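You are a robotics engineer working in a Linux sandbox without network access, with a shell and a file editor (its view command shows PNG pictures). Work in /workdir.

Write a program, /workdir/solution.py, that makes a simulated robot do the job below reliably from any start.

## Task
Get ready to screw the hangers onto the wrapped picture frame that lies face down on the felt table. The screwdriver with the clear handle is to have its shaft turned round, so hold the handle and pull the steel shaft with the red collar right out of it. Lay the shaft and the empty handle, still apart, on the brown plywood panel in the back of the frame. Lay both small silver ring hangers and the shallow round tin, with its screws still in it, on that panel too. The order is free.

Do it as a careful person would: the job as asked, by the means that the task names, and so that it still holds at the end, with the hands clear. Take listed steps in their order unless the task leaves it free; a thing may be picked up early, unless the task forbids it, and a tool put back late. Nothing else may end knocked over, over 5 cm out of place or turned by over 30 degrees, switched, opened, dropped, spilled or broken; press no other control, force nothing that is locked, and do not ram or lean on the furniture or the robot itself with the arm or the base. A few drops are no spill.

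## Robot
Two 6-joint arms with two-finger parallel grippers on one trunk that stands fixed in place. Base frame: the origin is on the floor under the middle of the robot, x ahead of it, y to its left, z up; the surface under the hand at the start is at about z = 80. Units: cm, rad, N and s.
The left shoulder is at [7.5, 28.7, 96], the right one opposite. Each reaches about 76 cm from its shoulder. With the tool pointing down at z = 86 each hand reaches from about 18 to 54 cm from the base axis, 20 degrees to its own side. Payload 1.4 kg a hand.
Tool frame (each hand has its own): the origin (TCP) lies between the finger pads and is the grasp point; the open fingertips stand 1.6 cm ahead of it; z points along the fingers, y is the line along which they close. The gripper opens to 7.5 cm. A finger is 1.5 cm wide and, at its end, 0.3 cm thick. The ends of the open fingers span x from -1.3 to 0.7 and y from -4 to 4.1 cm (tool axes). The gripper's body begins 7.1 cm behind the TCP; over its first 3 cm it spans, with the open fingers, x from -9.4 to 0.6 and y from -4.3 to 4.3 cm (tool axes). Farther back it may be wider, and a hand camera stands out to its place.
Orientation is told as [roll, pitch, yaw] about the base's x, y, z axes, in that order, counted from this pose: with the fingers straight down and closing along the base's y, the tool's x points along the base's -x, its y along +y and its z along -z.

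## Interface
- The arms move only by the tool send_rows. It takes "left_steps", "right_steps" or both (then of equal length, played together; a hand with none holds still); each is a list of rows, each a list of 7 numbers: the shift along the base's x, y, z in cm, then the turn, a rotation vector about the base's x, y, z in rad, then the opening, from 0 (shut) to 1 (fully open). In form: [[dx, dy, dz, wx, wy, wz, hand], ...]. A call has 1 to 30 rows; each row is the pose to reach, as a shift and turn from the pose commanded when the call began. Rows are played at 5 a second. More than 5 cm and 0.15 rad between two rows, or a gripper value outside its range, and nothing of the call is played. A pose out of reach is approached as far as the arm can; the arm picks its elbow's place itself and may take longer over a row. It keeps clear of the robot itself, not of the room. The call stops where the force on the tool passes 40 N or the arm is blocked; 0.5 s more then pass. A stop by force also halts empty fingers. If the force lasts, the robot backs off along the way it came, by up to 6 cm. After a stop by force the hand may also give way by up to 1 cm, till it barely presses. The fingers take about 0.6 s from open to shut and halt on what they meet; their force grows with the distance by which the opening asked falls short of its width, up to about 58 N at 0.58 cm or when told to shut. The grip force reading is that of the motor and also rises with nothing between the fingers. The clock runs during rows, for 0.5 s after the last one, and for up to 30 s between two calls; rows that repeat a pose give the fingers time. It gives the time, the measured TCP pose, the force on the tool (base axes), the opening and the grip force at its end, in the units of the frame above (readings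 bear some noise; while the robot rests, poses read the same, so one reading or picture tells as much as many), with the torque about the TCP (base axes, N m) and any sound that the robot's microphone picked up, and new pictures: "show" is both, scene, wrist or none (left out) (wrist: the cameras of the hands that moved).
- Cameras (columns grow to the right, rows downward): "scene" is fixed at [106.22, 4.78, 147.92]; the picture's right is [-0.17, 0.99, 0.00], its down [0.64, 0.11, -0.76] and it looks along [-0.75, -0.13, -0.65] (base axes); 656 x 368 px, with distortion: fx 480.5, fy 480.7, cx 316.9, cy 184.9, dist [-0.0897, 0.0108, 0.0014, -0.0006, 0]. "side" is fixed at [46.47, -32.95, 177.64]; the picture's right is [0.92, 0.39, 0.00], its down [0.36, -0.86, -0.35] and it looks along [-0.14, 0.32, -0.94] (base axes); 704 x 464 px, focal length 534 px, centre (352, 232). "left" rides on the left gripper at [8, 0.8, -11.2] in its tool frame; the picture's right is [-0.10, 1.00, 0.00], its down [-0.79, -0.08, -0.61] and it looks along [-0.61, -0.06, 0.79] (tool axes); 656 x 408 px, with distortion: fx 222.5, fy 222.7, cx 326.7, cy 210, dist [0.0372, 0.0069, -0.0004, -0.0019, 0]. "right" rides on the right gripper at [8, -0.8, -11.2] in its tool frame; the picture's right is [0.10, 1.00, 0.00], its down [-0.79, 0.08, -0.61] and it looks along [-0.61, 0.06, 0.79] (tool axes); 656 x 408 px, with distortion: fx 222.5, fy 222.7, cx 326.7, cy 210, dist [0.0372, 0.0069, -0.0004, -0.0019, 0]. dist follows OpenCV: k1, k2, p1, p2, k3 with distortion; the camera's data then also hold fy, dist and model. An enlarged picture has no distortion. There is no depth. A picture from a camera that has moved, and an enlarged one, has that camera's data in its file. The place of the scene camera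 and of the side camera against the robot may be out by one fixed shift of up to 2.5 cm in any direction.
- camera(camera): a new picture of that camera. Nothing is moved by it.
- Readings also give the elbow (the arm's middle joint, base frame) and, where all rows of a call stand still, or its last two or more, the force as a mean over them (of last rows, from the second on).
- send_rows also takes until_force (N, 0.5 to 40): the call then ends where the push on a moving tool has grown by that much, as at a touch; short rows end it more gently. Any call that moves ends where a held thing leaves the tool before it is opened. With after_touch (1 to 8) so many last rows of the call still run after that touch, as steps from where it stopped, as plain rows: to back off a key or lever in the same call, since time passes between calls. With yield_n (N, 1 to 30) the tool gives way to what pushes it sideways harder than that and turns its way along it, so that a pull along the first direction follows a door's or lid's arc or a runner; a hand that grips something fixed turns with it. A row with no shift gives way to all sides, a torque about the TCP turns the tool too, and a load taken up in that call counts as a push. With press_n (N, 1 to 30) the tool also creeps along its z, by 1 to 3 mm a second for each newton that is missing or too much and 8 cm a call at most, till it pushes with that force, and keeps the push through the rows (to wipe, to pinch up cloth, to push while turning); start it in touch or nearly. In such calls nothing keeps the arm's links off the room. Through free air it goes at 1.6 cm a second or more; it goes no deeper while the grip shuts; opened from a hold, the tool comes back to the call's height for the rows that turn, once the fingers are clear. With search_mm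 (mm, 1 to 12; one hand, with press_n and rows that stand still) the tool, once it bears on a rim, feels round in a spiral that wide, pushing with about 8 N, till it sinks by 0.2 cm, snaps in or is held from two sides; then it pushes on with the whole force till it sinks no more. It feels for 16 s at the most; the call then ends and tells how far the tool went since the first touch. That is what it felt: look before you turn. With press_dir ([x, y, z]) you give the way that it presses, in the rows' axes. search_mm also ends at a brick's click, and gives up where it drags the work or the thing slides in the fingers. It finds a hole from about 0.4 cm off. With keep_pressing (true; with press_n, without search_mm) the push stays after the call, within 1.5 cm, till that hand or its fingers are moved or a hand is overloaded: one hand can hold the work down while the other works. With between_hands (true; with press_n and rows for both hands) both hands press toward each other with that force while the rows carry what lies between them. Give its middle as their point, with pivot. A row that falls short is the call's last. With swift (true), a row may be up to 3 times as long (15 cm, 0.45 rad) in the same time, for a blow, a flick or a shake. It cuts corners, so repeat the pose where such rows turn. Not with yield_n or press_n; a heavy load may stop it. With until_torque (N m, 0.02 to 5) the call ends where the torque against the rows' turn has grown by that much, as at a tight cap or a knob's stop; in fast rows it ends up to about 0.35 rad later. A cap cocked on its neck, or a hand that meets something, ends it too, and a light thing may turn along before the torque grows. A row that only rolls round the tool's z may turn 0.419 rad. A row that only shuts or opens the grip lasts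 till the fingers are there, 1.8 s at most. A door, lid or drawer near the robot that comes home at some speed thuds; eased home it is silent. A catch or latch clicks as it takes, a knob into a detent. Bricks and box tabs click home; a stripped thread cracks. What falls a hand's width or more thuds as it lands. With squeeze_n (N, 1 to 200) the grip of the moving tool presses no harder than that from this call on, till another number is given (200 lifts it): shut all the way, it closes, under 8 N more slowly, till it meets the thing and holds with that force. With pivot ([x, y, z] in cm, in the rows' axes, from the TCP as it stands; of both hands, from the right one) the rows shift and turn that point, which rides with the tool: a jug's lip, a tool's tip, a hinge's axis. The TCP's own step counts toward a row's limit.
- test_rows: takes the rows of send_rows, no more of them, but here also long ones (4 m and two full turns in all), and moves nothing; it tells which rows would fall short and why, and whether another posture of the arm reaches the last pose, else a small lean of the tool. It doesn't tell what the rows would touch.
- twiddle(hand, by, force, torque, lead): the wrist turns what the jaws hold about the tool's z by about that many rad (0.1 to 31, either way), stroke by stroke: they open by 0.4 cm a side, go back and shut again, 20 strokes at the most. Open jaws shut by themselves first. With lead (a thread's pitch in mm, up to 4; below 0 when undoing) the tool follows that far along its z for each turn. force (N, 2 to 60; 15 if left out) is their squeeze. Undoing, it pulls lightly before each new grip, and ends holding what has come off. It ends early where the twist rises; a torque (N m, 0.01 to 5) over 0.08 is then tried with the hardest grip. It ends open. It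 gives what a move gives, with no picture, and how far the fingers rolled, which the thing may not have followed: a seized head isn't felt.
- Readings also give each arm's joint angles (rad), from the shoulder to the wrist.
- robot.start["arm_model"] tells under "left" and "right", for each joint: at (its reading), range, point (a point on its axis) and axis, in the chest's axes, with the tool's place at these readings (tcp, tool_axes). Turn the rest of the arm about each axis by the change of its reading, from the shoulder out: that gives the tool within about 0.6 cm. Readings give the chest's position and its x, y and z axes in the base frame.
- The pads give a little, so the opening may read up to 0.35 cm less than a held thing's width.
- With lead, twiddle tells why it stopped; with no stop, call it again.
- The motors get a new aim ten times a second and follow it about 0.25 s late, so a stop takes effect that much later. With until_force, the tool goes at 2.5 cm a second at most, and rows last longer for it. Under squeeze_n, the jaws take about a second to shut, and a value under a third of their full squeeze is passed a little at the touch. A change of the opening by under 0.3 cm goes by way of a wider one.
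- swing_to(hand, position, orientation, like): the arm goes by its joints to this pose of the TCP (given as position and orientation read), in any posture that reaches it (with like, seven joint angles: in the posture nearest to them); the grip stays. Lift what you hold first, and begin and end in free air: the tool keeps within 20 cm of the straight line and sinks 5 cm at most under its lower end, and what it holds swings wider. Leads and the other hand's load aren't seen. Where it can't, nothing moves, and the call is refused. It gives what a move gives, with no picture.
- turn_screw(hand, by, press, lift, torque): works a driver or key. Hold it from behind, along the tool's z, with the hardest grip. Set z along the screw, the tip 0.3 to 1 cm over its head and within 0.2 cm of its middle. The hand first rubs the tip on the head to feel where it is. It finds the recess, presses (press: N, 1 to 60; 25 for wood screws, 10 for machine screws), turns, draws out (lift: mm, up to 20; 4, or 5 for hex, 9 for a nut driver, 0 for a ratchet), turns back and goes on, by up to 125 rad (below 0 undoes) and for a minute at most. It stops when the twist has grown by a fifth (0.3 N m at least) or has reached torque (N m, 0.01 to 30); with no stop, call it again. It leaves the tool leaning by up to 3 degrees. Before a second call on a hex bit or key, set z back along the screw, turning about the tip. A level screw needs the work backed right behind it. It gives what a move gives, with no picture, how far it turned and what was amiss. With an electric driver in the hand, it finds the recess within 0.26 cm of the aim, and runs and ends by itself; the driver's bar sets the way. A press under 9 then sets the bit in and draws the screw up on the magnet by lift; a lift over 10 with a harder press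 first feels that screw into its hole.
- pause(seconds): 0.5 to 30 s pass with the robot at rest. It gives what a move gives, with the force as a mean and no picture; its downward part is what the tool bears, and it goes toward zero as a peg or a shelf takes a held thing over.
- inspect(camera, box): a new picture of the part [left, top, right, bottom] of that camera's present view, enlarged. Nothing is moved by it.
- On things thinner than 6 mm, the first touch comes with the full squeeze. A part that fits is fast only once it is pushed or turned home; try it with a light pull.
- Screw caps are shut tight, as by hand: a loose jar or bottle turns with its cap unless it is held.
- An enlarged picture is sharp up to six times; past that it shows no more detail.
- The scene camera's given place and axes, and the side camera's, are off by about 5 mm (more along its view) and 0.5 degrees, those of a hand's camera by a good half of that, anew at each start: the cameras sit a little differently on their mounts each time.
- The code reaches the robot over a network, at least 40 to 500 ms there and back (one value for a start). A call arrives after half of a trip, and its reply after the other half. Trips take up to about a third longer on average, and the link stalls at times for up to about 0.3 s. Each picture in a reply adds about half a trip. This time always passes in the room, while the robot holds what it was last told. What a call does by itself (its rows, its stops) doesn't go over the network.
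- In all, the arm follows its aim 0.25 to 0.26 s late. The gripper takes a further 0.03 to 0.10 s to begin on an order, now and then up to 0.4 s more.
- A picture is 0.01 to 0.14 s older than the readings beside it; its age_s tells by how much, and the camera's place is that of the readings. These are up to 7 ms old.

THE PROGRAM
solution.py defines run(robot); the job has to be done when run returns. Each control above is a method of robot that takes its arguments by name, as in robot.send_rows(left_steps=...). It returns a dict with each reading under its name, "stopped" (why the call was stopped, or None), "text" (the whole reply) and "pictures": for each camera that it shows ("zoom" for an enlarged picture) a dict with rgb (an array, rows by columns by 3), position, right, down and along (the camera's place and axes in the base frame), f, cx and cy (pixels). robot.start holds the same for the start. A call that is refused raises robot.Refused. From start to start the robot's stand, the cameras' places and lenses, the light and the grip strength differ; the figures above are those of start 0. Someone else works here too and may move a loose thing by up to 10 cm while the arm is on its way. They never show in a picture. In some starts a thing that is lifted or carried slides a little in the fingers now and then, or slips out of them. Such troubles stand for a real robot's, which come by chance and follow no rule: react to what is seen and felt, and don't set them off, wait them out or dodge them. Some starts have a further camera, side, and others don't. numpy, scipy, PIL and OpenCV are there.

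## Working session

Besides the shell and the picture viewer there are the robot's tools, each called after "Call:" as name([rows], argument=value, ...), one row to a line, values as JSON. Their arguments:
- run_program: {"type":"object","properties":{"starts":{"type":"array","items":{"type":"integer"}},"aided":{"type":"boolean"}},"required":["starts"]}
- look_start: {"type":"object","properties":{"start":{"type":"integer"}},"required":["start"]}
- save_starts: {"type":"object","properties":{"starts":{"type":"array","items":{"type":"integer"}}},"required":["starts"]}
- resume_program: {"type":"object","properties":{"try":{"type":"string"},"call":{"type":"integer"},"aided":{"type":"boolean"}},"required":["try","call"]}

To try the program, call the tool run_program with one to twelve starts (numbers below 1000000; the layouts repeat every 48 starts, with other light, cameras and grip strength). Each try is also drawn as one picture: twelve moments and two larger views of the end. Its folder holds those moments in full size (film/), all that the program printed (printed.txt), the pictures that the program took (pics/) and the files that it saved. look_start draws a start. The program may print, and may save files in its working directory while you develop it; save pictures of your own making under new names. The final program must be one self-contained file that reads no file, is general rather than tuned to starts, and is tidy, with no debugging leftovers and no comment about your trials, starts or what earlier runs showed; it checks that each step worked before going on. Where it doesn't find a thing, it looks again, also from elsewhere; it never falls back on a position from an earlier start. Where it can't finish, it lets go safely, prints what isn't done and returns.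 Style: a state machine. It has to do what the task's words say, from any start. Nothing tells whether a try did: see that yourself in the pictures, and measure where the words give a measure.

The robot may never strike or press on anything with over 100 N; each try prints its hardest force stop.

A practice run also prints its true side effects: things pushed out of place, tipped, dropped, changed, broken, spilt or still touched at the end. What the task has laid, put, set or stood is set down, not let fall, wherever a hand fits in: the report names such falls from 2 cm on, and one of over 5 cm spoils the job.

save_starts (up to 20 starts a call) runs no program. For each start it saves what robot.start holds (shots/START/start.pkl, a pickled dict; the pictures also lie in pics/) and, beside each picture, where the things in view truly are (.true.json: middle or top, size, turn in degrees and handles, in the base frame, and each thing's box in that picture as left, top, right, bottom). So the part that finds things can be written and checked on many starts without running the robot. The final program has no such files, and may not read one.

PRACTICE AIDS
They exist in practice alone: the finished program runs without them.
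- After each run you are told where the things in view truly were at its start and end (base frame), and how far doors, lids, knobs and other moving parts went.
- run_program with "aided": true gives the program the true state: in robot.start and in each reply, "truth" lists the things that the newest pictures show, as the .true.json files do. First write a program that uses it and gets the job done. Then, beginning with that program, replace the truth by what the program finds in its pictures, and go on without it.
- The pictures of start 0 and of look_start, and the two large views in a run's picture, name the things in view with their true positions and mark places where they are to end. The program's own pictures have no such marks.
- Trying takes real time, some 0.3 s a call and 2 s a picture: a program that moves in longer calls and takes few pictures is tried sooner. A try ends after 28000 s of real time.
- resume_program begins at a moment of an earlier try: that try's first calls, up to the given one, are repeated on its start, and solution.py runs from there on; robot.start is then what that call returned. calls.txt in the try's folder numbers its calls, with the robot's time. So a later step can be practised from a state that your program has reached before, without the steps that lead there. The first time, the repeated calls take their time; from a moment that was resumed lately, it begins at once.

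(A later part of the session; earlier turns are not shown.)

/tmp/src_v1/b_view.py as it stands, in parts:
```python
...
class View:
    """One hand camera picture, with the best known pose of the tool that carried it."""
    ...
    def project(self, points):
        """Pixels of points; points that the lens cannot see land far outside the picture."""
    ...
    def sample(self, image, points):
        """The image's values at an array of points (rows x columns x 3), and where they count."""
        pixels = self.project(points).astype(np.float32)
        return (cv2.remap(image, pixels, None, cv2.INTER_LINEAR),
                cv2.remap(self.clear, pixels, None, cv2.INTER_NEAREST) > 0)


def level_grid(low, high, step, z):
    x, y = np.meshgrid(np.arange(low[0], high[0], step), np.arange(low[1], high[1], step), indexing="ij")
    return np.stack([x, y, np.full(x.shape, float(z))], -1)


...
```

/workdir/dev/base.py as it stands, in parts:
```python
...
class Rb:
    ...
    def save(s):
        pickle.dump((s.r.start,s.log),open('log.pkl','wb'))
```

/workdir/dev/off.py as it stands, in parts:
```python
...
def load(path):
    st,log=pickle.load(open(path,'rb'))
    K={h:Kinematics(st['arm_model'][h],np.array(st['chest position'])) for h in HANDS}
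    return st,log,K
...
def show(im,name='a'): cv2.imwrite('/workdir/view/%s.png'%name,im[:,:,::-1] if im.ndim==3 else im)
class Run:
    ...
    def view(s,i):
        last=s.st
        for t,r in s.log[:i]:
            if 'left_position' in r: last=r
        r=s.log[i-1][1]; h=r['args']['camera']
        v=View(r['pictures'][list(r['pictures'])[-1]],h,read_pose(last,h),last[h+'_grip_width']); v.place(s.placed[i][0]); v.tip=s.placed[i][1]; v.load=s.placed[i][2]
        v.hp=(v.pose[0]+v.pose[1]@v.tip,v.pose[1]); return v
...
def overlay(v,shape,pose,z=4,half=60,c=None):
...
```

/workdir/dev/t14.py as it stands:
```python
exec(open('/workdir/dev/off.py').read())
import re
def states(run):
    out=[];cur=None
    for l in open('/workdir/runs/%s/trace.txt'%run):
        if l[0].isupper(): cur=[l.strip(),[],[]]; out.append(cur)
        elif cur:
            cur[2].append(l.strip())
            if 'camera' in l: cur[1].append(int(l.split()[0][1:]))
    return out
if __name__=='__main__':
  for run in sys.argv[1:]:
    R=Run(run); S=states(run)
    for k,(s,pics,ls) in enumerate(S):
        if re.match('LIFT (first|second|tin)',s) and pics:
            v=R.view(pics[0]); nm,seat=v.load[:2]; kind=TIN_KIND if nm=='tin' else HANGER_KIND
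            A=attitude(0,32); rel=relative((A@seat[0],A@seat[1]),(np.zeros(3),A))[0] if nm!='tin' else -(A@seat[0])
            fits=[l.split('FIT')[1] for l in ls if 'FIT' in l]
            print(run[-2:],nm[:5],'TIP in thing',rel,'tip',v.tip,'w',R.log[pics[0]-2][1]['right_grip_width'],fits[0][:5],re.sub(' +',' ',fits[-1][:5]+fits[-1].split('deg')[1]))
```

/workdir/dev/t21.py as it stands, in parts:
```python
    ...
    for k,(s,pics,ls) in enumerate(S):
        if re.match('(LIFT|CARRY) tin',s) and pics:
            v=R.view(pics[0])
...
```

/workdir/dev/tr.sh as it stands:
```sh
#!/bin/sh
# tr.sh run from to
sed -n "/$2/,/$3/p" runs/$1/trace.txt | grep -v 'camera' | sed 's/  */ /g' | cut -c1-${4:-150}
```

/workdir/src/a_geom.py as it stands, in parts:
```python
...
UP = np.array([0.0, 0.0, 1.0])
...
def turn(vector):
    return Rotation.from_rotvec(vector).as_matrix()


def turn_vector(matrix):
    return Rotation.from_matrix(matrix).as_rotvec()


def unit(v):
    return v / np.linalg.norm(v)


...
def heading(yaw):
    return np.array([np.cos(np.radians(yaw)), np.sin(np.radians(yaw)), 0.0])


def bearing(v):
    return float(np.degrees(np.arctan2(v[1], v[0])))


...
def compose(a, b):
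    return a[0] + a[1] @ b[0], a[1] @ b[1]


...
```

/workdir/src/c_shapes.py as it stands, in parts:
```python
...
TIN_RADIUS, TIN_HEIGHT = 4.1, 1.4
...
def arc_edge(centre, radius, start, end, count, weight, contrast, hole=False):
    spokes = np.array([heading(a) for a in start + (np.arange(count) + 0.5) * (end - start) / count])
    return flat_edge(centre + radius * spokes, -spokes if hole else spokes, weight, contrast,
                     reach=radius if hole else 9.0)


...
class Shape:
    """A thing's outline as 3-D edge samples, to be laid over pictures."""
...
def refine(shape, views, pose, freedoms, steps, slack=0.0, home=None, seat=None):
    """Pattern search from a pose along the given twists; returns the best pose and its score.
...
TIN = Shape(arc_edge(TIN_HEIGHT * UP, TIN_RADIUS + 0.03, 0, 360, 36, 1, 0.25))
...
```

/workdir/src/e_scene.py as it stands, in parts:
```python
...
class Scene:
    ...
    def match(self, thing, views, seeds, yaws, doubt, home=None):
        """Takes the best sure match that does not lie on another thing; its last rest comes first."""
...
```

```bash
cd /workdir && sed -n '205,275p' runs/025_start4/trace.txt | grep -v camera | sed 's/  */ /g' | cut -c1-170; cat dev/crops.py
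```

```text
 FIT 0.36 [ 0.27 0.01 -0.14] deg [-1.7 -2.19 -0.07]
 FIT 0.48 [0.23 0.12 0.59] deg [ 8.55 -8.81 -0.12]
CARRY tin right [46.67 -8.52 84.63]
 #88 r t 163.5 n 18 [46.79, 3.77, 86.27] F [-4.1, -4.1, -1.1] w 0.35 55.0 
 miss [ 0.05 -0.19 0.18] room 1.47
 FIT 0.42 [-0.07 -0.02 0.09] deg [ 1.45 -1.65 -0.12]
 FIT 0.51 [ 0.12 0.05 -0.76] deg [-12.02 13.68 1.71]
CARRY tin right [45.88 6.36 84.84]
 #90 r t 166.8 n 11 [46.67, 11.58, 85.07] F [3.4, 2.8, -0.1] w 0.35 54.5 
 miss [-0.08 0.21 -0.13] room 0.32
 FIT 0.50 [-0. 0.01 -0.12] deg [-1.55 -0.52 -0.01]
 FIT 0.58 [-0.15 -0. -0.86] deg [-12.93 6.31 1.5 ]
SET_DOWN tin right [45.33 14.3 83.61]
 settle [-0.08 0.21 -0.13]
 #92 r t 168.5 n 5 [46.91, 11.88, 84.22] F [2.2, 2.5, 2.0] w 0.35 54.5 
 miss [0.16 0.53 0.49] room -0.56
 #93 r t 170.0 n 5 [46.93, 11.9, 84.03] F [2.7, 0.9, 1.5] w 1.06 0.1 
 #94 r t 171.4 n 4 [46.87, 11.85, 84.0] F [-4.2, -4.4, -0.3] w 1.76 0.0 
 #95 r t 172.9 n 5 [44.42, 10.59, 87.87] F [5.2, 5.2, -0.1] w 1.76 0.1 
 miss [-0.18 -0.14 -0.43] 
 SEE tin True rest 0 0.88/0@[43.97 18.01 82.1 ] y17 0.28/0@[45.48 19.15 82.1 ] y17 0.0s
PLAN hanger right [43.16 13.08 86.32]
 berth hanger (array([35.52, 16.6 , 82.25]), 58, 32) 0.0s
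APPROACH hanger right [43.16 13.08 86.32]
 #97 r t 176.8 n 13 [52.63, -6.45, 85.99] F [0.7, 0.4, 2.6] w 3.17 0.0 
 miss [ 0.33 -0.08 0.45] 
 SEE hanger True rest 0 0.99/0@[51.21 -3.82 80. ] y3 0.0s
GRASP hanger right [52.36 -3.76 84.61]
 #99 r t 178.7 n 4 [52.18, -6.55, 83.87] F [-1.0, -0.2, 1.6] w 3.17 0.0 
 miss [-0.22 -0.12 -0.08] 
 settle [-0.22 -0.12 -0.08]
 #100 r t 180.3 n 5 [52.42, -6.43, 81.58] F [-0.8, -0.1, 2.1] w 3.17 0.1 
 miss [0.03 0.01 0.06] 
 SEE hanger True rest 0 0.95/0@[51.24 -3.79 80. ] y3 0.42/0@[51.94 -3.2 80. ] y44 0.0s
 settle [ 0. -0.05 0.06]
 #102 r t 183.4 n 5 [52.44, -6.42, 81.4] F [-2.3, -1.3, 0.7] w 1.44 16.7 
LIFT hanger right [52.17 -3.79 80.03]
 #103 r t 184.8 n 4 [52.32, -6.49, 83.32] F [-0.5, -1.0, -2.7] w 1.44 16.1 
 miss [-0.13 -0.06 -0.09] room -0.88
CARRY hanger right [52.04 -3.86 81.94]
 berth hanger (array([35.52, 16.6 , 82.31]), 58, 32) 0.0s
 #104 r t 188.5 n 19 [46.11, 1.72, 85.32] F [-0.8, -0.6, 0.6] w 0.02 9.4 STOP stopped in row 15 (right hand): the held thing left the tool; the commanded pose is now the 
 miss [ 2.66 -3.6 -0.21] room 1.08
 #105 r t 190.0 n 5 [46.12, 1.71, 85.32] F [0.2, -0.1, 1.2] w 0.02 9.8 
LOST hanger right [45.29 4.2 83.9 ]
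BACK_OFF hanger right [45.29 4.2 83.9 ]
 #106 r t 191.8 n 5 [46.11, 1.7, 85.32] F [-0.1, -0.3, -0.1] w 3.2 0.1 
 #107 r t 193.3 n 5 [43.92, 0.53, 89.34] F [4.7, 2.0, -0.8] w 3.2 0.0 
 miss [ 0.2 -0.09 -0.24] 
SEEK hanger right [43.14 2.94 87.93]
 #108 r t 198.9 n 25 [23.0, -36.44, 102.78] F [-1.4, 1.6, -2.4] w 3.2 0.0 
 miss [-0.18 0.17 0.21] 
 #109 l t 203.4 n 19 [42.94, 2.19, 93.14] F [-5.1, 4.8, -3.5] w 2.1 0.1 
 miss [-0.19 0.04 -0.16] 
 SEE hanger True rest 2 0.99/0@[44.34 -6.18 80. ] y6 0.93/2@[44.36 2.82 80. ] y3 1.4s
PLAN hanger left [41.67 5.92 90.77]
 berth hanger (array([35.52, 16.6 , 82.25]), 58, 32) 0.0s
 #111 l t 210.1 n 19 [24.81, 28.74, 104.7] F [1.1, -1.7, 1.6] w 2.1 0.0 
 miss [ 0.3 -0.13 0.01] 
APPROACH hanger right [ 23.85 -35.85 101.26]
 #112 r t 215.1 n 22 [45.43, -8.41, 85.81] F [0.2, -0.7, 1.4] w 3.2 0.1 
 miss [ 0.08 -0.06 0.3 ] 
 SEE hanger True rest 0 0.99/0@[44.29 -6.13 80. ] y1 0.0s
exec(open('/workdir/dev/t14.py').read().split("if __name__")[0])
# crops.py run x y z first_call : enlarged crops of one place in all close pictures from that call on
R=Run(sys.argv[1]); P=np.array(list(map(float,sys.argv[2:5]))); ims=[]
for i in sorted(R.placed):
    if i<int(sys.argv[5]): continue
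    v=R.view(i); u=v.project(P).astype(int)
    if 25<u[0]<631 and 25<u[1]<383 and v.grain(P)<.11 and v.clear[u[1],u[0]] and len(ims)<12:
        im=cv2.resize(v.rgb[u[1]-25:u[1]+25,u[0]-25:u[0]+25],None,fx=4,fy=4,interpolation=cv2.INTER_CUBIC); cv2.putText(im,'%d %s'%(i,(v.eye-P).round()),(3,14),0,.45,(255,255,0)); ims.append(im)
while len(ims)%4: ims.append(ims[0]*0)
show(np.vstack([np.hstack(ims[k:k+4]) for k in range(0,len(ims),4)]))
```

```bash
cd /workdir && cat dev/t14.py | head -40; cat dev/end.py; cat > dev/t40.py <<'E'
exec(open('/workdir/dev/t14.py').read().split("if __name__")[0])
import re
ims=[]
for name in sys.argv[1:]:
    R=Run(name); tr=open('/workdir/runs/%s/trace.txt'%name).read().split('\n')
    last=None; out=[]
    for l in tr:
        m=re.match(r'\s+#(\d+) camera',l)
        if m: last=int(m.group(1))
        m=re.match(r'\s+SEE tin True rest 0 [\d.]+/0@\[([^\]]+)\]',l)
        if m and last in R.placed: out.append((last,np.array(m.group(1).split(),float)))
    for i,P in [out[1],out[-2],out[-1]]:
        v=R.view(i); g=level_grid(P[:2]-4.6,P[:2]+4.6,0.045,P[2]+0.6)
        im,ok=v.sample(v.rgb,g); im=im[:200,:200].copy(); cv2.putText(im,'%s %d'%(name[4:],i),(3,14),0,.45,(255,255,0)); ims.append(im)
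while len(ims)%6: ims.append(ims[0]*0)
show(np.vstack([np.hstack(ims[k:k+6]) for k in range(0,len(ims),6)]))
E
python dev/t40.py 025_start0 025_start4 025_start19 025_start23 025_start31 025_start40
```

```text
exec(open('/workdir/dev/off.py').read())
import re
def states(run):
    out=[];cur=None
    for l in open('/workdir/runs/%s/trace.txt'%run):
        if l[0].isupper(): cur=[l.strip(),[],[]]; out.append(cur)
        elif cur:
            cur[2].append(l.strip())
            if 'camera' in l: cur[1].append(int(l.split()[0][1:]))
    return out
if __name__=='__main__':
  for run in sys.argv[1:]:
    R=Run(run); S=states(run)
    for k,(s,pics,ls) in enumerate(S):
        if re.match('LIFT (first|second|tin)',s) and pics:
            v=R.view(pics[0]); nm,seat=v.load[:2]; kind=TIN_KIND if nm=='tin' else HANGER_KIND
            A=attitude(0,32); rel=relative((A@seat[0],A@seat[1]),(np.zeros(3),A))[0] if nm!='tin' else -(A@seat[0])
            fits=[l.split('FIT')[1] for l in ls if 'FIT' in l]
            print(run[-2:],nm[:5],'TIP in thing',rel,'tip',v.tip,'w',R.log[pics[0]-2][1]['right_grip_width'],fits[0][:5],re.sub(' +',' ',fits[-1][:5]+fits[-1].split('deg')[1]))
exec(open('/workdir/dev/t14.py').read().split("if __name__")[0])
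import os
# end.py prefix : top-down mosaic of the panel from the review pictures
ims=[]
for d in sorted(sum([glob.glob('/workdir/runs/%s*'%a) for a in sys.argv[1:]],[])):
    run=os.path.basename(d); R=Run(run); S=states(run)
    last=max(k for k,s in enumerate(S) if s[0].startswith('SET_DOWN'))
    V=[R.view(i) for s in S[last+1:] for i in s[1]]
    c=R.panel[0]; im=mosaic(V,c[:2]-[18,13],c[:2]+[14,12],.09,82.7)[::-1,::-1].copy()
    cv2.putText(im,run.split('start')[1],(3,16),0,.6,(255,255,0)); ims.append(cv2.resize(im,(278,356)))
n=5 if len(ims)<=10 else 6
while len(ims)%n: ims.append(ims[0]*0)
show(np.vstack([np.hstack(ims[k:k+n]) for k in range(0,len(ims),n)]))
```

View /workdir/view/a.png

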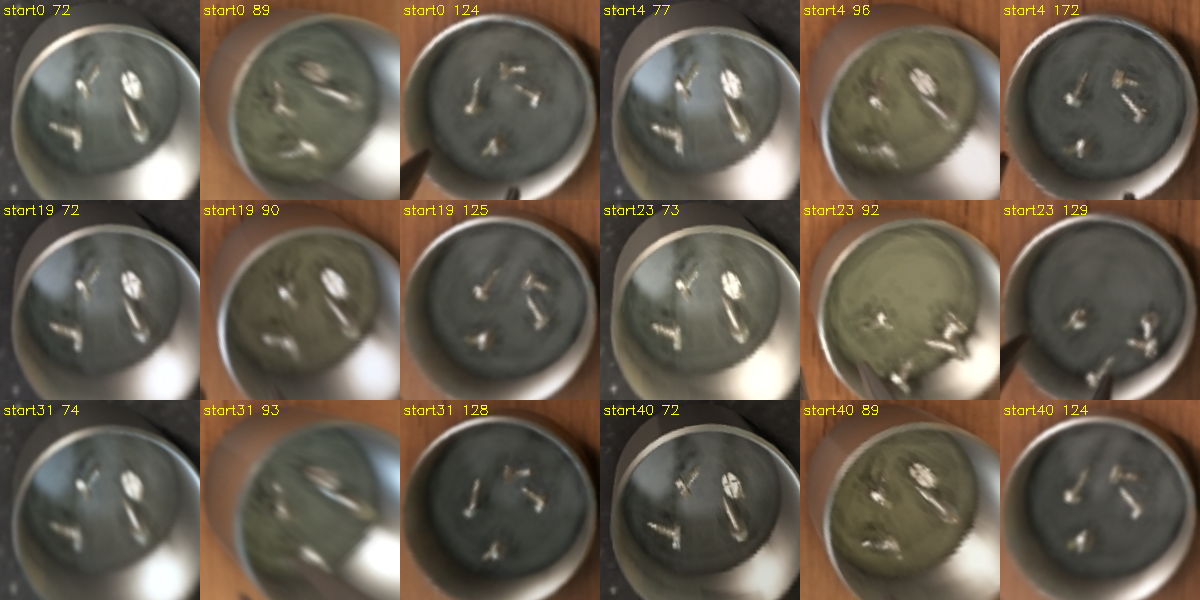

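```bash
cd /workdir && dev/tr.sh 025_start23 "GRASP tin" "PLAN hanger" 150
```

```text
GRASP tin right [ 48.33 -31.17 84.36]
 #74 r t 143.3 n 3 [47.39, -30.99, 83.75] F [0.2, -0.6, 1.5] w 1.85 0.0 
 miss [-0.14 0.09 0.04] 
 settle [-0.14 0.09 0.04]
 #75 r t 144.8 n 5 [47.68, -31.24, 81.62] F [-2.2, 0.3, 2.4] w 1.85 0.0 
 miss [ 0.16 -0.17 0.14] 
 SEE tin True rest 0 0.60/0@[ 48.72 -27.08 80. ] y0 0.17/0@[ 49.83 -27.89 80. ] y0 0.0s
 #77 r t 146.2 n 2 [47.67, -31.09, 81.62] F [-2.7, -0.1, 2.7] w 1.85 0.1 
 miss [ 0.14 -0.03 0.14] 
 settle [ 0.14 -0.03 0.14]
 #78 r t 148.0 n 5 [47.71, -31.0, 81.62] F [-3.4, 0.5, 3.2] w 0.44 53.1 
LIFT tin right [ 48.6 -31.06 80.49]
 #79 r t 149.4 n 4 [47.22, -31.0, 83.12] F [0.3, -0.2, -3.0] w 0.44 52.8 
 miss [-0.51 0. -0.53] room -1.18
 FIT 0.71 [-0.08 -0. -0.02] deg [-0.33 -0.33 -0. ]
 FIT 0.70 [-0.05 -0. -0.03] deg [-0.41 -0.41 0. ]
CARRY tin right [ 48.08 -31.12 81.9 ]
 berth tin (array([52.67, 7.86, 82.59]), 24, 32) 0.1s
 #81 r t 153.9 n 19 [49.16, -15.94, 85.83] F [-4.9, -2.1, -0.6] w 0.43 53.3 
 miss [ 0.13 -0.35 0.11] room 1.36
 FIT 0.27 [-0.14 -0.03 -0.06] deg [-0.64 -2.1 0. ]
 FIT 0.45 [0.1 0.07 0.48] deg [ 8.24 -11.85 0.85]
CARRY tin right [ 50.04 -15.87 84.53]
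 berth tin (array([44.43, 8.67, 82.62]), 45, 20) 0.6s
 #83 r t 158.9 n 18 [45.86, -0.98, 86.12] F [-4.6, -3.8, -0.8] w 0.45 53.2 
 miss [ 0.02 -0.06 -0.05] room 1.22
 FIT 0.22 [-0.03 -0.02 -0.04] deg [-0.22 -0.9 0.06]
 FIT 0.43 [ 0.36 0.08 -1.19] deg [-12.5 -11.61 -0.95]
CARRY tin right [46.61 -0.83 84.61]
 berth tin (array([45.92, 7.16, 82.67]), 13, 19) 0.6s
 #85 r t 163.0 n 14 [45.54, 6.71, 85.76] F [2.0, 1.7, 0.2] w 0.45 53.0 
 miss [0.14 0.09 0.28] room 0.97
 FIT 0.46 [-0.27 -0.04 0.14] deg [1.62 1.7 0.23]
 FIT 0.51 [-0.76 -0.14 0.16] deg [1.15 7.72 1.26]
SET_DOWN tin right [46.05 7.25 84.16]
 settle [0.14 0.09 0.28]
 #87 r t 164.9 n 6 [45.83, 7.12, 85.0] F [4.4, 2.6, 4.6] w 0.45 53.1 
 miss [0.44 0.52 0.99] room 0.22
 #88 r t 166.1 n 3 [45.95, 7.26, 84.88] F [6.4, 4.0, 5.9] w 0.45 53.2 
 #89 r t 168.1 n 5 [45.7, 7.1, 84.13] F [-6.2, -4.6, 1.5] w 1.12 0.2 
 #90 r t 169.5 n 4 [45.66, 7.08, 84.08] F [3.8, 2.7, 2.4] w 1.77 0.1 
 #91 r t 171.1 n 5 [44.39, 5.52, 88.11] F [3.2, 3.2, 0.3] w 1.77 0.0 
 miss [-0.08 -0.33 -0.67] 
 SEE tin True rest 0 0.92/0@[45.51 11.09 82.1 ] y14 0.24/0@[45.91 12. 82.1 ] y14 0.0s
PLAN hanger right [44.87 6.07 86.29]
```

```bash
cd /workdir && cat dev/off.py | head -60; cat dev/ov.py
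```

```text
import pickle,sys,glob,time,json
for f in sorted(glob.glob('/workdir/src/*.py')): exec(compile(open(f).read(),f,'exec'))
np.set_printoptions(precision=2,suppress=True,linewidth=170)
def load(path):
    st,log=pickle.load(open(path,'rb'))
    K={h:Kinematics(st['arm_model'][h],np.array(st['chest position'])) for h in HANDS}
    return st,log,K
def mk(r,h,key=None): return View(r['pictures'][key or h],h,read_pose(r,h),r[h+'_grip_width'])
def mosaic(views,low,high,step,z,med=True):
    g=level_grid(low,high,step,z); acc=np.zeros(g.shape); W=np.zeros(g.shape[:2])+1e-12
    for v in views:
        im,ok=v.sample(v.rgb,g); w=ok/np.maximum(v.grain(g),.01)**4; acc+=im*w[...,None]; W+=w
    return (acc/W[...,None]).astype(np.uint8)
def show(im,name='a'): cv2.imwrite('/workdir/view/%s.png'%name,im[:,:,::-1] if im.ndim==3 else im)
class Run:
    def __init__(s,name):
        s.st,s.log,s.K=load('/workdir/runs/%s/log.pkl'%name); s.placed,s.panel=pickle.load(open('/workdir/runs/%s/placed.pkl'%name,'rb'))[:2]
    def view(s,i):
        last=s.st
        for t,r in s.log[:i]:
            if 'left_position' in r: last=r
        r=s.log[i-1][1]; h=r['args']['camera']
        v=View(r['pictures'][list(r['pictures'])[-1]],h,read_pose(last,h),last[h+'_grip_width']); v.place(s.placed[i][0]); v.tip=s.placed[i][1]; v.load=s.placed[i][2]
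        v.hp=(v.pose[0]+v.pose[1]@v.tip,v.pose[1]); return v
def lay(p,yaw): return np.array(p,float),turn(np.radians(yaw)*UP)
def overlay(v,shape,pose,z=4,half=60,c=None):
    T=shape.table; P=pose[0]+T[:,:3]@pose[1].T; W=T[:,3:6]@pose[1].T
    fl=np.cross(W,P-v.eye); fl*=(T[:,6]/(np.linalg.norm(fl,axis=1)+1e-9))[:,None]
    U=v.project(P+fl*T[:,7:8]); c=U.mean(0).astype(int) if c is None else np.array(c)
    im=cv2.copyMakeBorder(v.rgb,300,300,300,300,0)[300+c[1]-half:300+c[1]+half,300+c[0]-half:300+c[0]+half]
    im=cv2.resize(im,None,fx=z,fy=z,interpolation=cv2.INTER_CUBIC)
    for u in U: cv2.circle(im,tuple(int(a) for a in (u-c+half+.5)*z),1,(0,255,0),-1)
    return im
exec(open('/workdir/dev/t14.py').read().split("if __name__")[0])
# ov.py ncols zoom half run:regex ... : overlay of the best match on the pictures of these states
n,z,half=map(int,sys.argv[1:4]); ims=[]
KINDS={k.name:k for k in (HANGER_KIND,TIN_KIND,DRIVER_KIND,HANDLE_KIND,SHAFT_KIND)}
for a in sys.argv[4:]:
    run,pat=a.split(':'); R=Run(run)
    for name,idx,ls in states(run):
        if not re.match(pat,name): continue
        i=None
        for l in ls:
            if 'camera' in l: i=int(l.split()[0][1:])
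            m=re.search(r'SEE (\w+) (\w+) rest (\d) ([-\d.]+)/\d@\[(.*?)\] y(-?\d+)',l)
            if m and i and (len(sys.argv[4].split('|'))==1 or True):
                pose=lay([float(x) for x in m[5].split()],float(m[6]))
                im=overlay(R.view(i),KINDS[m[1]].rests[int(m[3])][0],pose,z=z,half=half)
                cv2.putText(im,'%s %s %s %s r%s'%(run.split('start')[1],name[:4],m[1][:4],m[4],m[3]),(3,14),0,.5,(255,255,0)); ims.append(im)
while len(ims)%n: ims.append(ims[0]*0)
show(np.vstack([np.hstack(ims[k:k+n]) for k in range(0,len(ims),n)]))
```

```bash
cd /workdir && cat > dev/t41.py <<'E'
exec(open('/workdir/dev/t14.py').read().split("if __name__")[0])
ims=[]
for run in sys.argv[1:]:
    R=Run(run); S=states(run); pics=[i for s,p,l in S if re.match('(LIFT|CARRY) tin',s) for i in p]
    nxt=pics[1:]+[None]; row=[]
    for i,j in zip(pics,nxt):
        v=R.view(i); seat=v.load[1]
        im=overlay(v,TIN,compose(v.hp,seat),z=2,half=75,c=(330,175))
        if j:
            P=compose(v.hp,R.view(j).load[1]); U=v.project(P[0]+TIN.table[:,:3]@P[1].T)
            for u in U: cv2.circle(im,tuple(int(a) for a in (u-(330,175)+75.5)*2),1,(255,0,255),-1)
        cv2.putText(im,'%s %d'%(run[4:],i),(3,14),0,.5,(255,255,0)); row.append(im)
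    ims.append(np.hstack((row+[row[0]*0]*4)[:4]))
show(np.vstack(ims))
E
python dev/t41.py 025_start23 025_start4 025_start0
```

```text
(no output)
```

View /workdir/view/a.png

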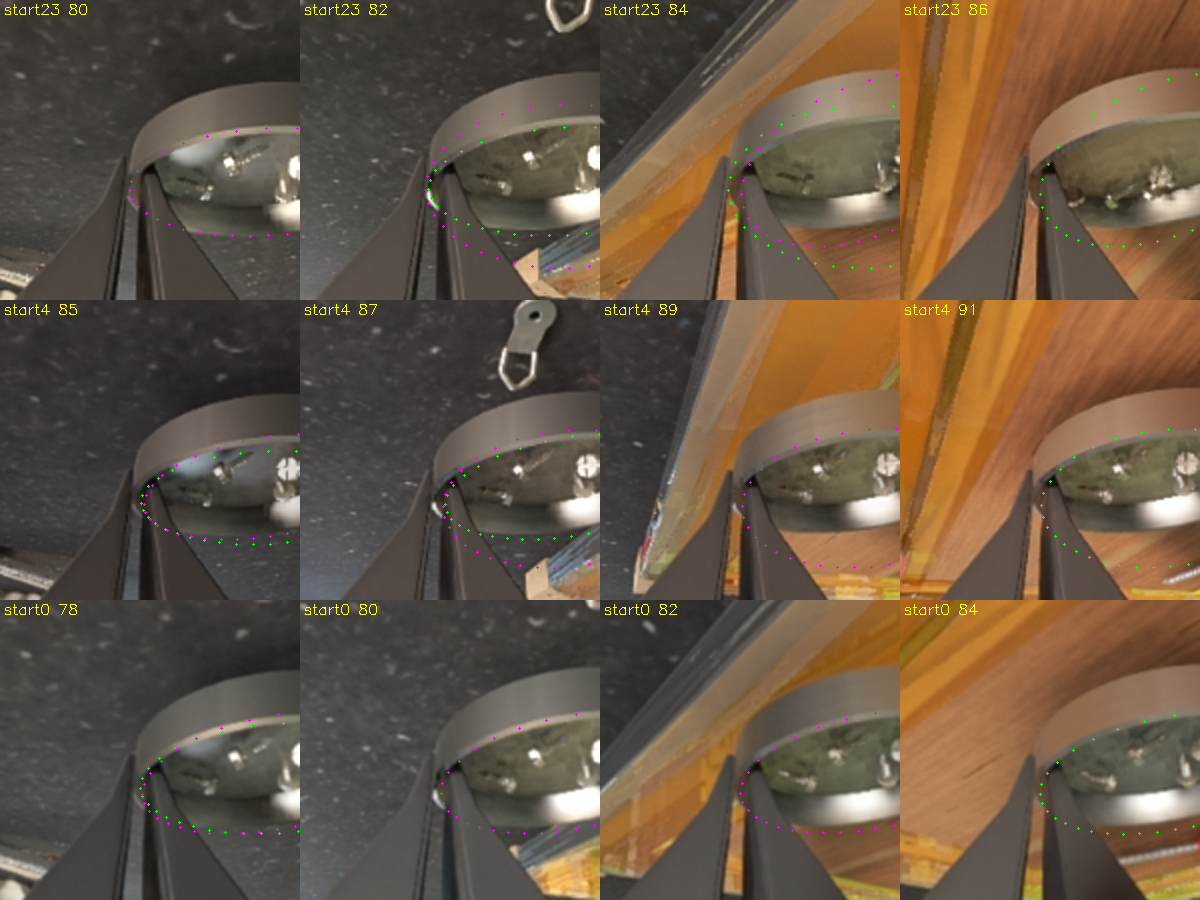

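```bash
cd /workdir && cat > dev/t42.py <<'E'
exec(open('/workdir/dev/t14.py').read().split("if __name__")[0])
import os
from multiprocessing import Pool
def one(d):
    run=os.path.basename(d); out=[]
    try:
        if not os.path.exists(d+'/placed.pkl'): return out
        R=Run(run); S=states(run); grp=[]
        for s,p,l in S:
            if re.match('LIFT tin',s): grp.append([])
            if re.match('(LIFT|CARRY) tin',s) and grp: grp[-1]+=p
        for pics in grp:
            seq=[]
            for i in pics:
                v=R.view(i)
                if not v.load: continue
                w=[r for t,r in R.log[:i] if 'left_position' in r][-1][v.hand+'_grip_width']
                v.layers=None; seq.append((run,i,w,v))
            if seq: out.append(seq)
    except Exception as e: print(run,repr(e)[:80])
    return out
if __name__=='__main__':
    ds=[d for d in sorted(glob.glob('/workdir/runs/0*')) if int(os.path.basename(d)[:3])>=12]
    A=sum(map(one,ds),[]); print(len(ds),len(A),sum(map(len,A)))
    pickle.dump([[(a,b,c,v.__dict__) for a,b,c,v in s] for s in A],open('/workdir/dev/tinseq.pkl','wb'))
E
python dev/t42.py; ls runs | cut -c1-3 | uniq -c | tr '\n' ' '; nproc; ls -la dev/tinseq.pkl
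```

```text
52 185 418
      1 002       1 003       4 004       1 005       1 006       8 007       1 008       4 009      10 010      12 011       6 012       1 013       1 014       2 015       3 016       3 017       6 018       2 019       6 020       6 021       1 022       3 023       6 024       6 025 2
-rw-r--r-- 1 agent agent 448007684 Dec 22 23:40 dev/tinseq.pkl
```

```bash
cd /workdir && cat > dev/t43.py <<'E'
exec(open('/workdir/dev/t14.py').read().split("if __name__")[0])
def getseq():
    out=[]
    for s in pickle.load(open('/workdir/dev/tinseq.pkl','rb')):
        q=[]
        for a,b,c,d in s:
            v=View.__new__(View); v.__dict__=d; q.append((a,b,c,v))
        out.append(q)
    return out
HELD=Shape(arc_edge(0*UP,TIN_RADIUS,115,245,12,1,0.25),arc_edge(TIN_HEIGHT*UP,TIN_RADIUS-.15,115,245,12,1,0.25,hole=True),arc_edge(TIN_HEIGHT*UP,TIN_RADIUS,-100,100,16,1,0.25))
def fit(v,seat,shape=HELD):
    hand=v.hp; pose=compose(hand,seat); across=hand[1][:,1]; ahead=unit(np.cross(across,UP))
    pose=pose[0],pose[1]@turn(np.radians(bearing(ahead)-bearing(pose[1][:,0]))*UP)
    pitch,roll=(np.r_[np.cross(axis,pose[0]-hand[0]),axis]/7 for axis in (across,ahead))
    fr=[pitch,roll,np.r_[ahead,0,0,0],np.r_[UP,0,0,0]]
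    _,before=refine(shape,[v],pose,fr,(0.08,0.04))
    p,score=refine(shape,[v],pose,fr,(0.6,0.4,0.3,0.2,0.1,0.1,0.05),home=pose)
    tv=np.degrees(turn_vector(p[1]@pose[1].T))
    return pose,p,before,score,tv@across,tv@ahead,(p[0]-pose[0])@ahead,(p[0]-pose[0])[2]
if __name__=='__main__':
    A=getseq(); T=[]
    for k,s in enumerate(A):
        seat=s[0][3].load[1]
        for n,(run,i,w,v) in enumerate(s):
            r=fit(v,seat); T.append((k,n,s[0][2],w,*r[2:])); v.layers=None
    T=np.array(T); np.save('/workdir/dev/tinT.npy',T)
    for nm,m in (('wide',T[:,2]>=.38),('narrow',T[:,2]<.38)):
        print(nm,m.sum())
        for c,n in zip(range(4,10),'before score pitch roll ahead dz'.split()): print('  ',n,np.percentile(T[m,c],[0,2,10,50,90,98,100]))
E
python dev/t43.py
```

```text
wide 274
   before [0.04 0.1  0.2  0.4  0.56 0.69 0.78]
   score [0.32 0.37 0.43 0.63 0.76 0.81 0.83]
   pitch [-11.85  -9.22  -4.37  -1.23   3.96   6.96   8.59]
   roll [-12.69  -7.77  -5.31  -2.05   1.63   5.54   8.59]
   ahead [-0.53 -0.11  0.16  0.55  0.92  1.13  1.32]
   dz [-1.01 -0.9  -0.65 -0.29  1.22  1.54  1.75]
narrow 144
   before [0.04 0.06 0.13 0.23 0.36 0.42 0.47]
   score [0.25 0.27 0.32 0.58 0.71 0.77 0.8 ]
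   pitch [-12.27 -11.84  -8.17  -1.23  -0.     3.85   8.6 ]
   roll [-8.59 -7.37 -6.13 -4.49  2.31  7.48 11.05]
   ahead [-0.2  -0.15  0.03  0.36  0.76  0.98  1.14]
   dz [-1.52 -1.17 -0.96 -0.65  1.03  1.47  1.57]
```

```bash
cd /workdir && cat > dev/t44.py <<'E'
exec(open('/workdir/dev/t43.py').read().split("if __name__=='__main__':\n    A=")[0])
A=getseq(); L=[]
def edges(v):
    g=cv2.GaussianBlur(np.log(v.rgb.astype(np.float32)+10),(0,0),1.5)
    return np.sqrt((cv2.Sobel(g,-1,1,0)**2+cv2.Sobel(g,-1,0,1)**2).sum(-1))
for s in A:
    if s[0][2]<.38 or len(s)<2: continue
    a,b=s[0][3],s[-1][3]; pose=compose(a.hp,a.load[1])
    sp=np.array([heading(t) for t in range(0,360,10)]); P=np.vstack([pose[0]+(4.3*sp+h*UP)@pose[1].T for h in (-.1,1.5)])
    m=np.zeros(a.clear.shape,np.uint8); cv2.fillConvexPoly(m,cv2.convexHull(a.project(P).astype(np.int32)),1); m=(m*a.clear)>0
    ea,eb=np.sqrt(edges(a)[m]),np.sqrt(edges(b)[m]); L.append((np.corrcoef(ea,eb)[0,1],s,P))
L.sort(key=lambda e:e[0]); print(len(L),np.round([e[0] for e in L],2))
ims=[]
for c,s,P in L[:18]:
    u=s[0][3].project(P).mean(0).astype(int)
    for run,i,w,v in (s[0],s[-1]):
        im=v.rgb[u[1]-55:u[1]+55,u[0]-100:u[0]+100].copy(); cv2.putText(im,'%s %d w%.2f'%(run.replace('start',''),i,w),(3,12),0,.42,(255,255,0))
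        im[::22,::4]=(0,255,0); ims.append(im)
show(np.vstack([np.hstack(ims[k:k+6]) for k in range(0,len(ims),6)]))
E
python dev/t44.py
```

```text
114 [-0.04 -0.02  0.04  0.08  0.15  0.16  0.17  0.17  0.2   0.2   0.23  0.25  0.26  0.28  0.29  0.32  0.32  0.33  0.34  0.37  0.37  0.38  0.38  0.43  0.43  0.45  0.45  0.46
  0.48  0.48  0.49  0.5   0.52  0.53  0.55  0.56  0.56  0.6   0.61  0.62  0.63  0.64  0.65  0.66  0.66  0.68  0.68  0.68  0.69  0.69  0.71  0.71  0.71  0.71  0.74  0.74
  0.74  0.74  0.75  0.75  0.75  0.76  0.76  0.76  0.78  0.78  0.78  0.78  0.78  0.79  0.79  0.79  0.8   0.8   0.81  0.81  0.81  0.81  0.81  0.81  0.82  0.82  0.83  0.83
  0.83  0.83  0.87  0.87  0.87  0.88  0.89  0.89  0.9   0.91  0.92  0.92  0.93  0.93  0.93  0.93  0.93  0.93  0.94  0.94  0.94  0.94  0.95  0.95  0.95  0.95  0.96  0.96
  0.96  0.96]
```

View /workdir/view/a.png

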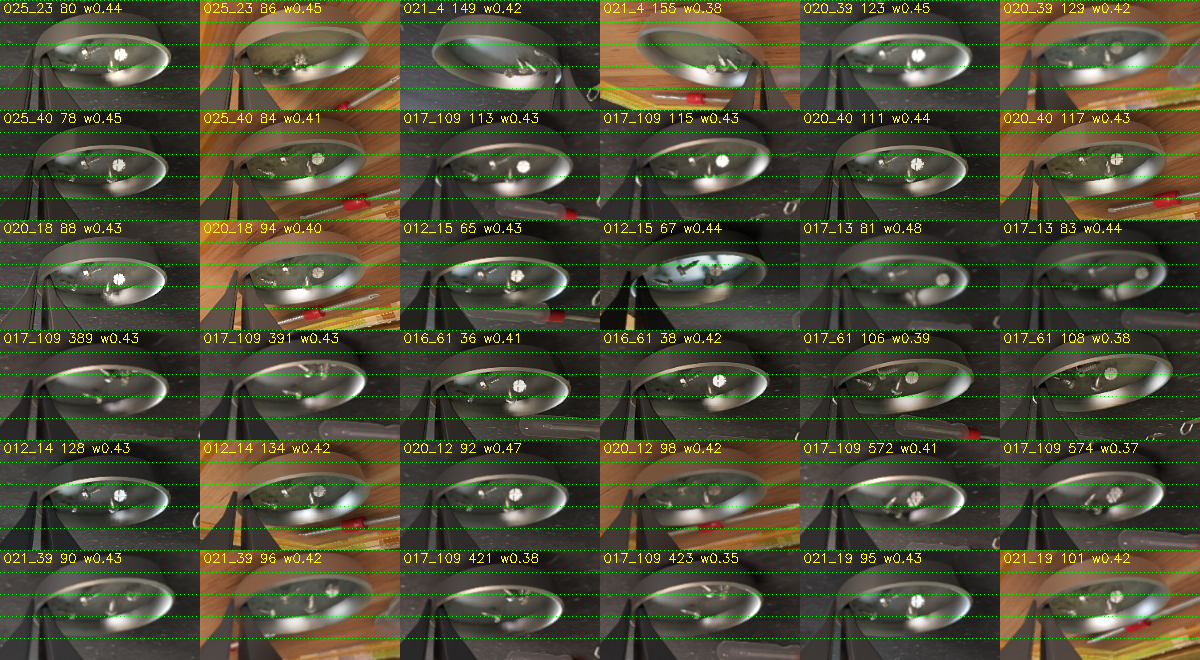

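```bash
cd /workdir && cat > dev/t45.py <<'E'
exec(open('/workdir/dev/t43.py').read().split("if __name__=='__main__':\n    A=")[0])
A=getseq(); G=np.arange(-6,16.1,.5); L=[]
def curve(v,seat,shape,slack):
    hand=v.hp; pose=compose(hand,seat); across=hand[1][:,1]; ahead=unit(np.cross(across,UP))
    pose=pose[0],pose[1]@turn(np.radians(bearing(ahead)-bearing(pose[1][:,0]))*UP)
    axis=unit(np.cross(UP,pose[0]-hand[0])); Rm=turn(np.radians(G)[:,None]*axis)
    pl=hand[0]+Rm@(pose[0]-hand[0]); ax=Rm@pose[1]
    return shape.score([v],pl,ax,slack),pl,ax
for s in A:
    if s[0][2]<.38: continue
    seat=s[0][3].load[1]
    for n,(run,i,w,v) in enumerate(s):
        c=[curve(v,seat,sh,sl) for sh,sl in ((TIN,.1),(TIN,.3),(HELD,.1),(HELD,.3))]
        L.append((run,i,n,v,c))
for n in range(4):
    m=[e for e in L if e[2]==n]; print('pic',n,len(m))
    for k,nm in enumerate(('TIN .1','TIN .3','HELD .1','HELD .3')):
        print('  ',nm,'roll',np.percentile([G[e[4][k][0].argmax()] for e in m],[0,5,25,50,75,95,100]),'score',np.percentile([e[4][k][0].max() for e in m],[0,10,50,90]))
ims=[]; m=[e for e in L if e[2]>=1]; rng=np.random.default_rng(1)
for j in rng.permutation(len(m))[:16]:
    run,i,n,v,c=m[j]; k0=c[0][0].argmax(); P0=c[0][1][k0],c[0][2][k0]; u=v.project(c[0][1][12]+.7*UP).astype(int)
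    im=cv2.resize(v.rgb[u[1]-50:u[1]+50,u[0]-75:u[0]+75],None,fx=2,fy=2,interpolation=cv2.INTER_CUBIC)
    for k,col in ((k0,(0,255,0)),(c[3][0].argmax(),(255,0,255))):
        for q in v.project(c[0][1][k]+TIN.table[:,:3]@c[0][2][k].T): cv2.circle(im,tuple(int(a) for a in (q-u+(75.5,50.5))*2),1,col,-1)
    cv2.putText(im,'%s %d: %.0f (%.2f) %.0f'%(run.replace('start',''),i,G[k0],c[0][0].max(),G[c[3][0].argmax()]),(3,12),0,.45,(255,255,0)); ims.append(im)
show(np.vstack([np.hstack(ims[k:k+4]) for k in range(0,len(ims),4)]))
E
python dev/t45.py
```

```text
pic 0 118
   TIN .1 roll [-1.5 -0.5  0.   1.   4.   6.  16. ] score [0.18 0.34 0.53 0.7 ]
   TIN .3 roll [-1.    0.    0.5   1.25  4.5   6.5  11.5 ] score [0.27 0.49 0.69 0.76]
   HELD .1 roll [-6.   -4.57 -2.   -0.5   3.    5.5   7.  ] score [0.07 0.21 0.33 0.49]
   HELD .3 roll [-6.  -6.  -4.5 -2.5  2.   4.5  6.5] score [0.13 0.22 0.33 0.62]
pic 1 114
   TIN .1 roll [-5.   -1.    0.5   3.    5.5   6.67  8.5 ] score [0.23 0.3  0.48 0.69]
   TIN .3 roll [-4.5   0.33  1.12  3.5   5.5   7.17  9.  ] score [0.35 0.45 0.65 0.75]
   HELD .1 roll [-6.   -4.67 -1.5   1.5   4.5   7.    8.  ] score [0.06 0.17 0.31 0.48]
   HELD .3 roll [-6.   -6.   -4.   -1.    3.88  5.67  8.5 ] score [0.17 0.23 0.38 0.61]
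pic 2 21
   TIN .1 roll [ 1.   1.   2.5  4.5  6.   8.  10. ] score [0.31 0.36 0.58 0.81]
   TIN .3 roll [1.5 2.  3.  5.5 6.5 7.5 8. ] score [0.42 0.51 0.63 0.79]
   HELD .1 roll [-3.5 -3.   1.   4.   5.5  7.   8.5] score [0.3  0.37 0.55 0.7 ]
   HELD .3 roll [-4.5 -4.5  0.   3.5  4.5  7.   7.5] score [0.39 0.44 0.64 0.73]
pic 3 21
   TIN .1 roll [ 1.   1.   4.5  5.5  7.   9.  10. ] score [0.34 0.38 0.63 0.78]
   TIN .3 roll [1.  2.  4.  5.5 7.  7.5 8. ] score [0.52 0.54 0.68 0.86]
   HELD .1 roll [-2.5 -1.   3.   5.   6.   7.  10.5] score [0.25 0.31 0.53 0.71]
   HELD .3 roll [-4.  -3.5  1.   4.   5.   6.5  8.5] score [0.38 0.39 0.62 0.71]
```

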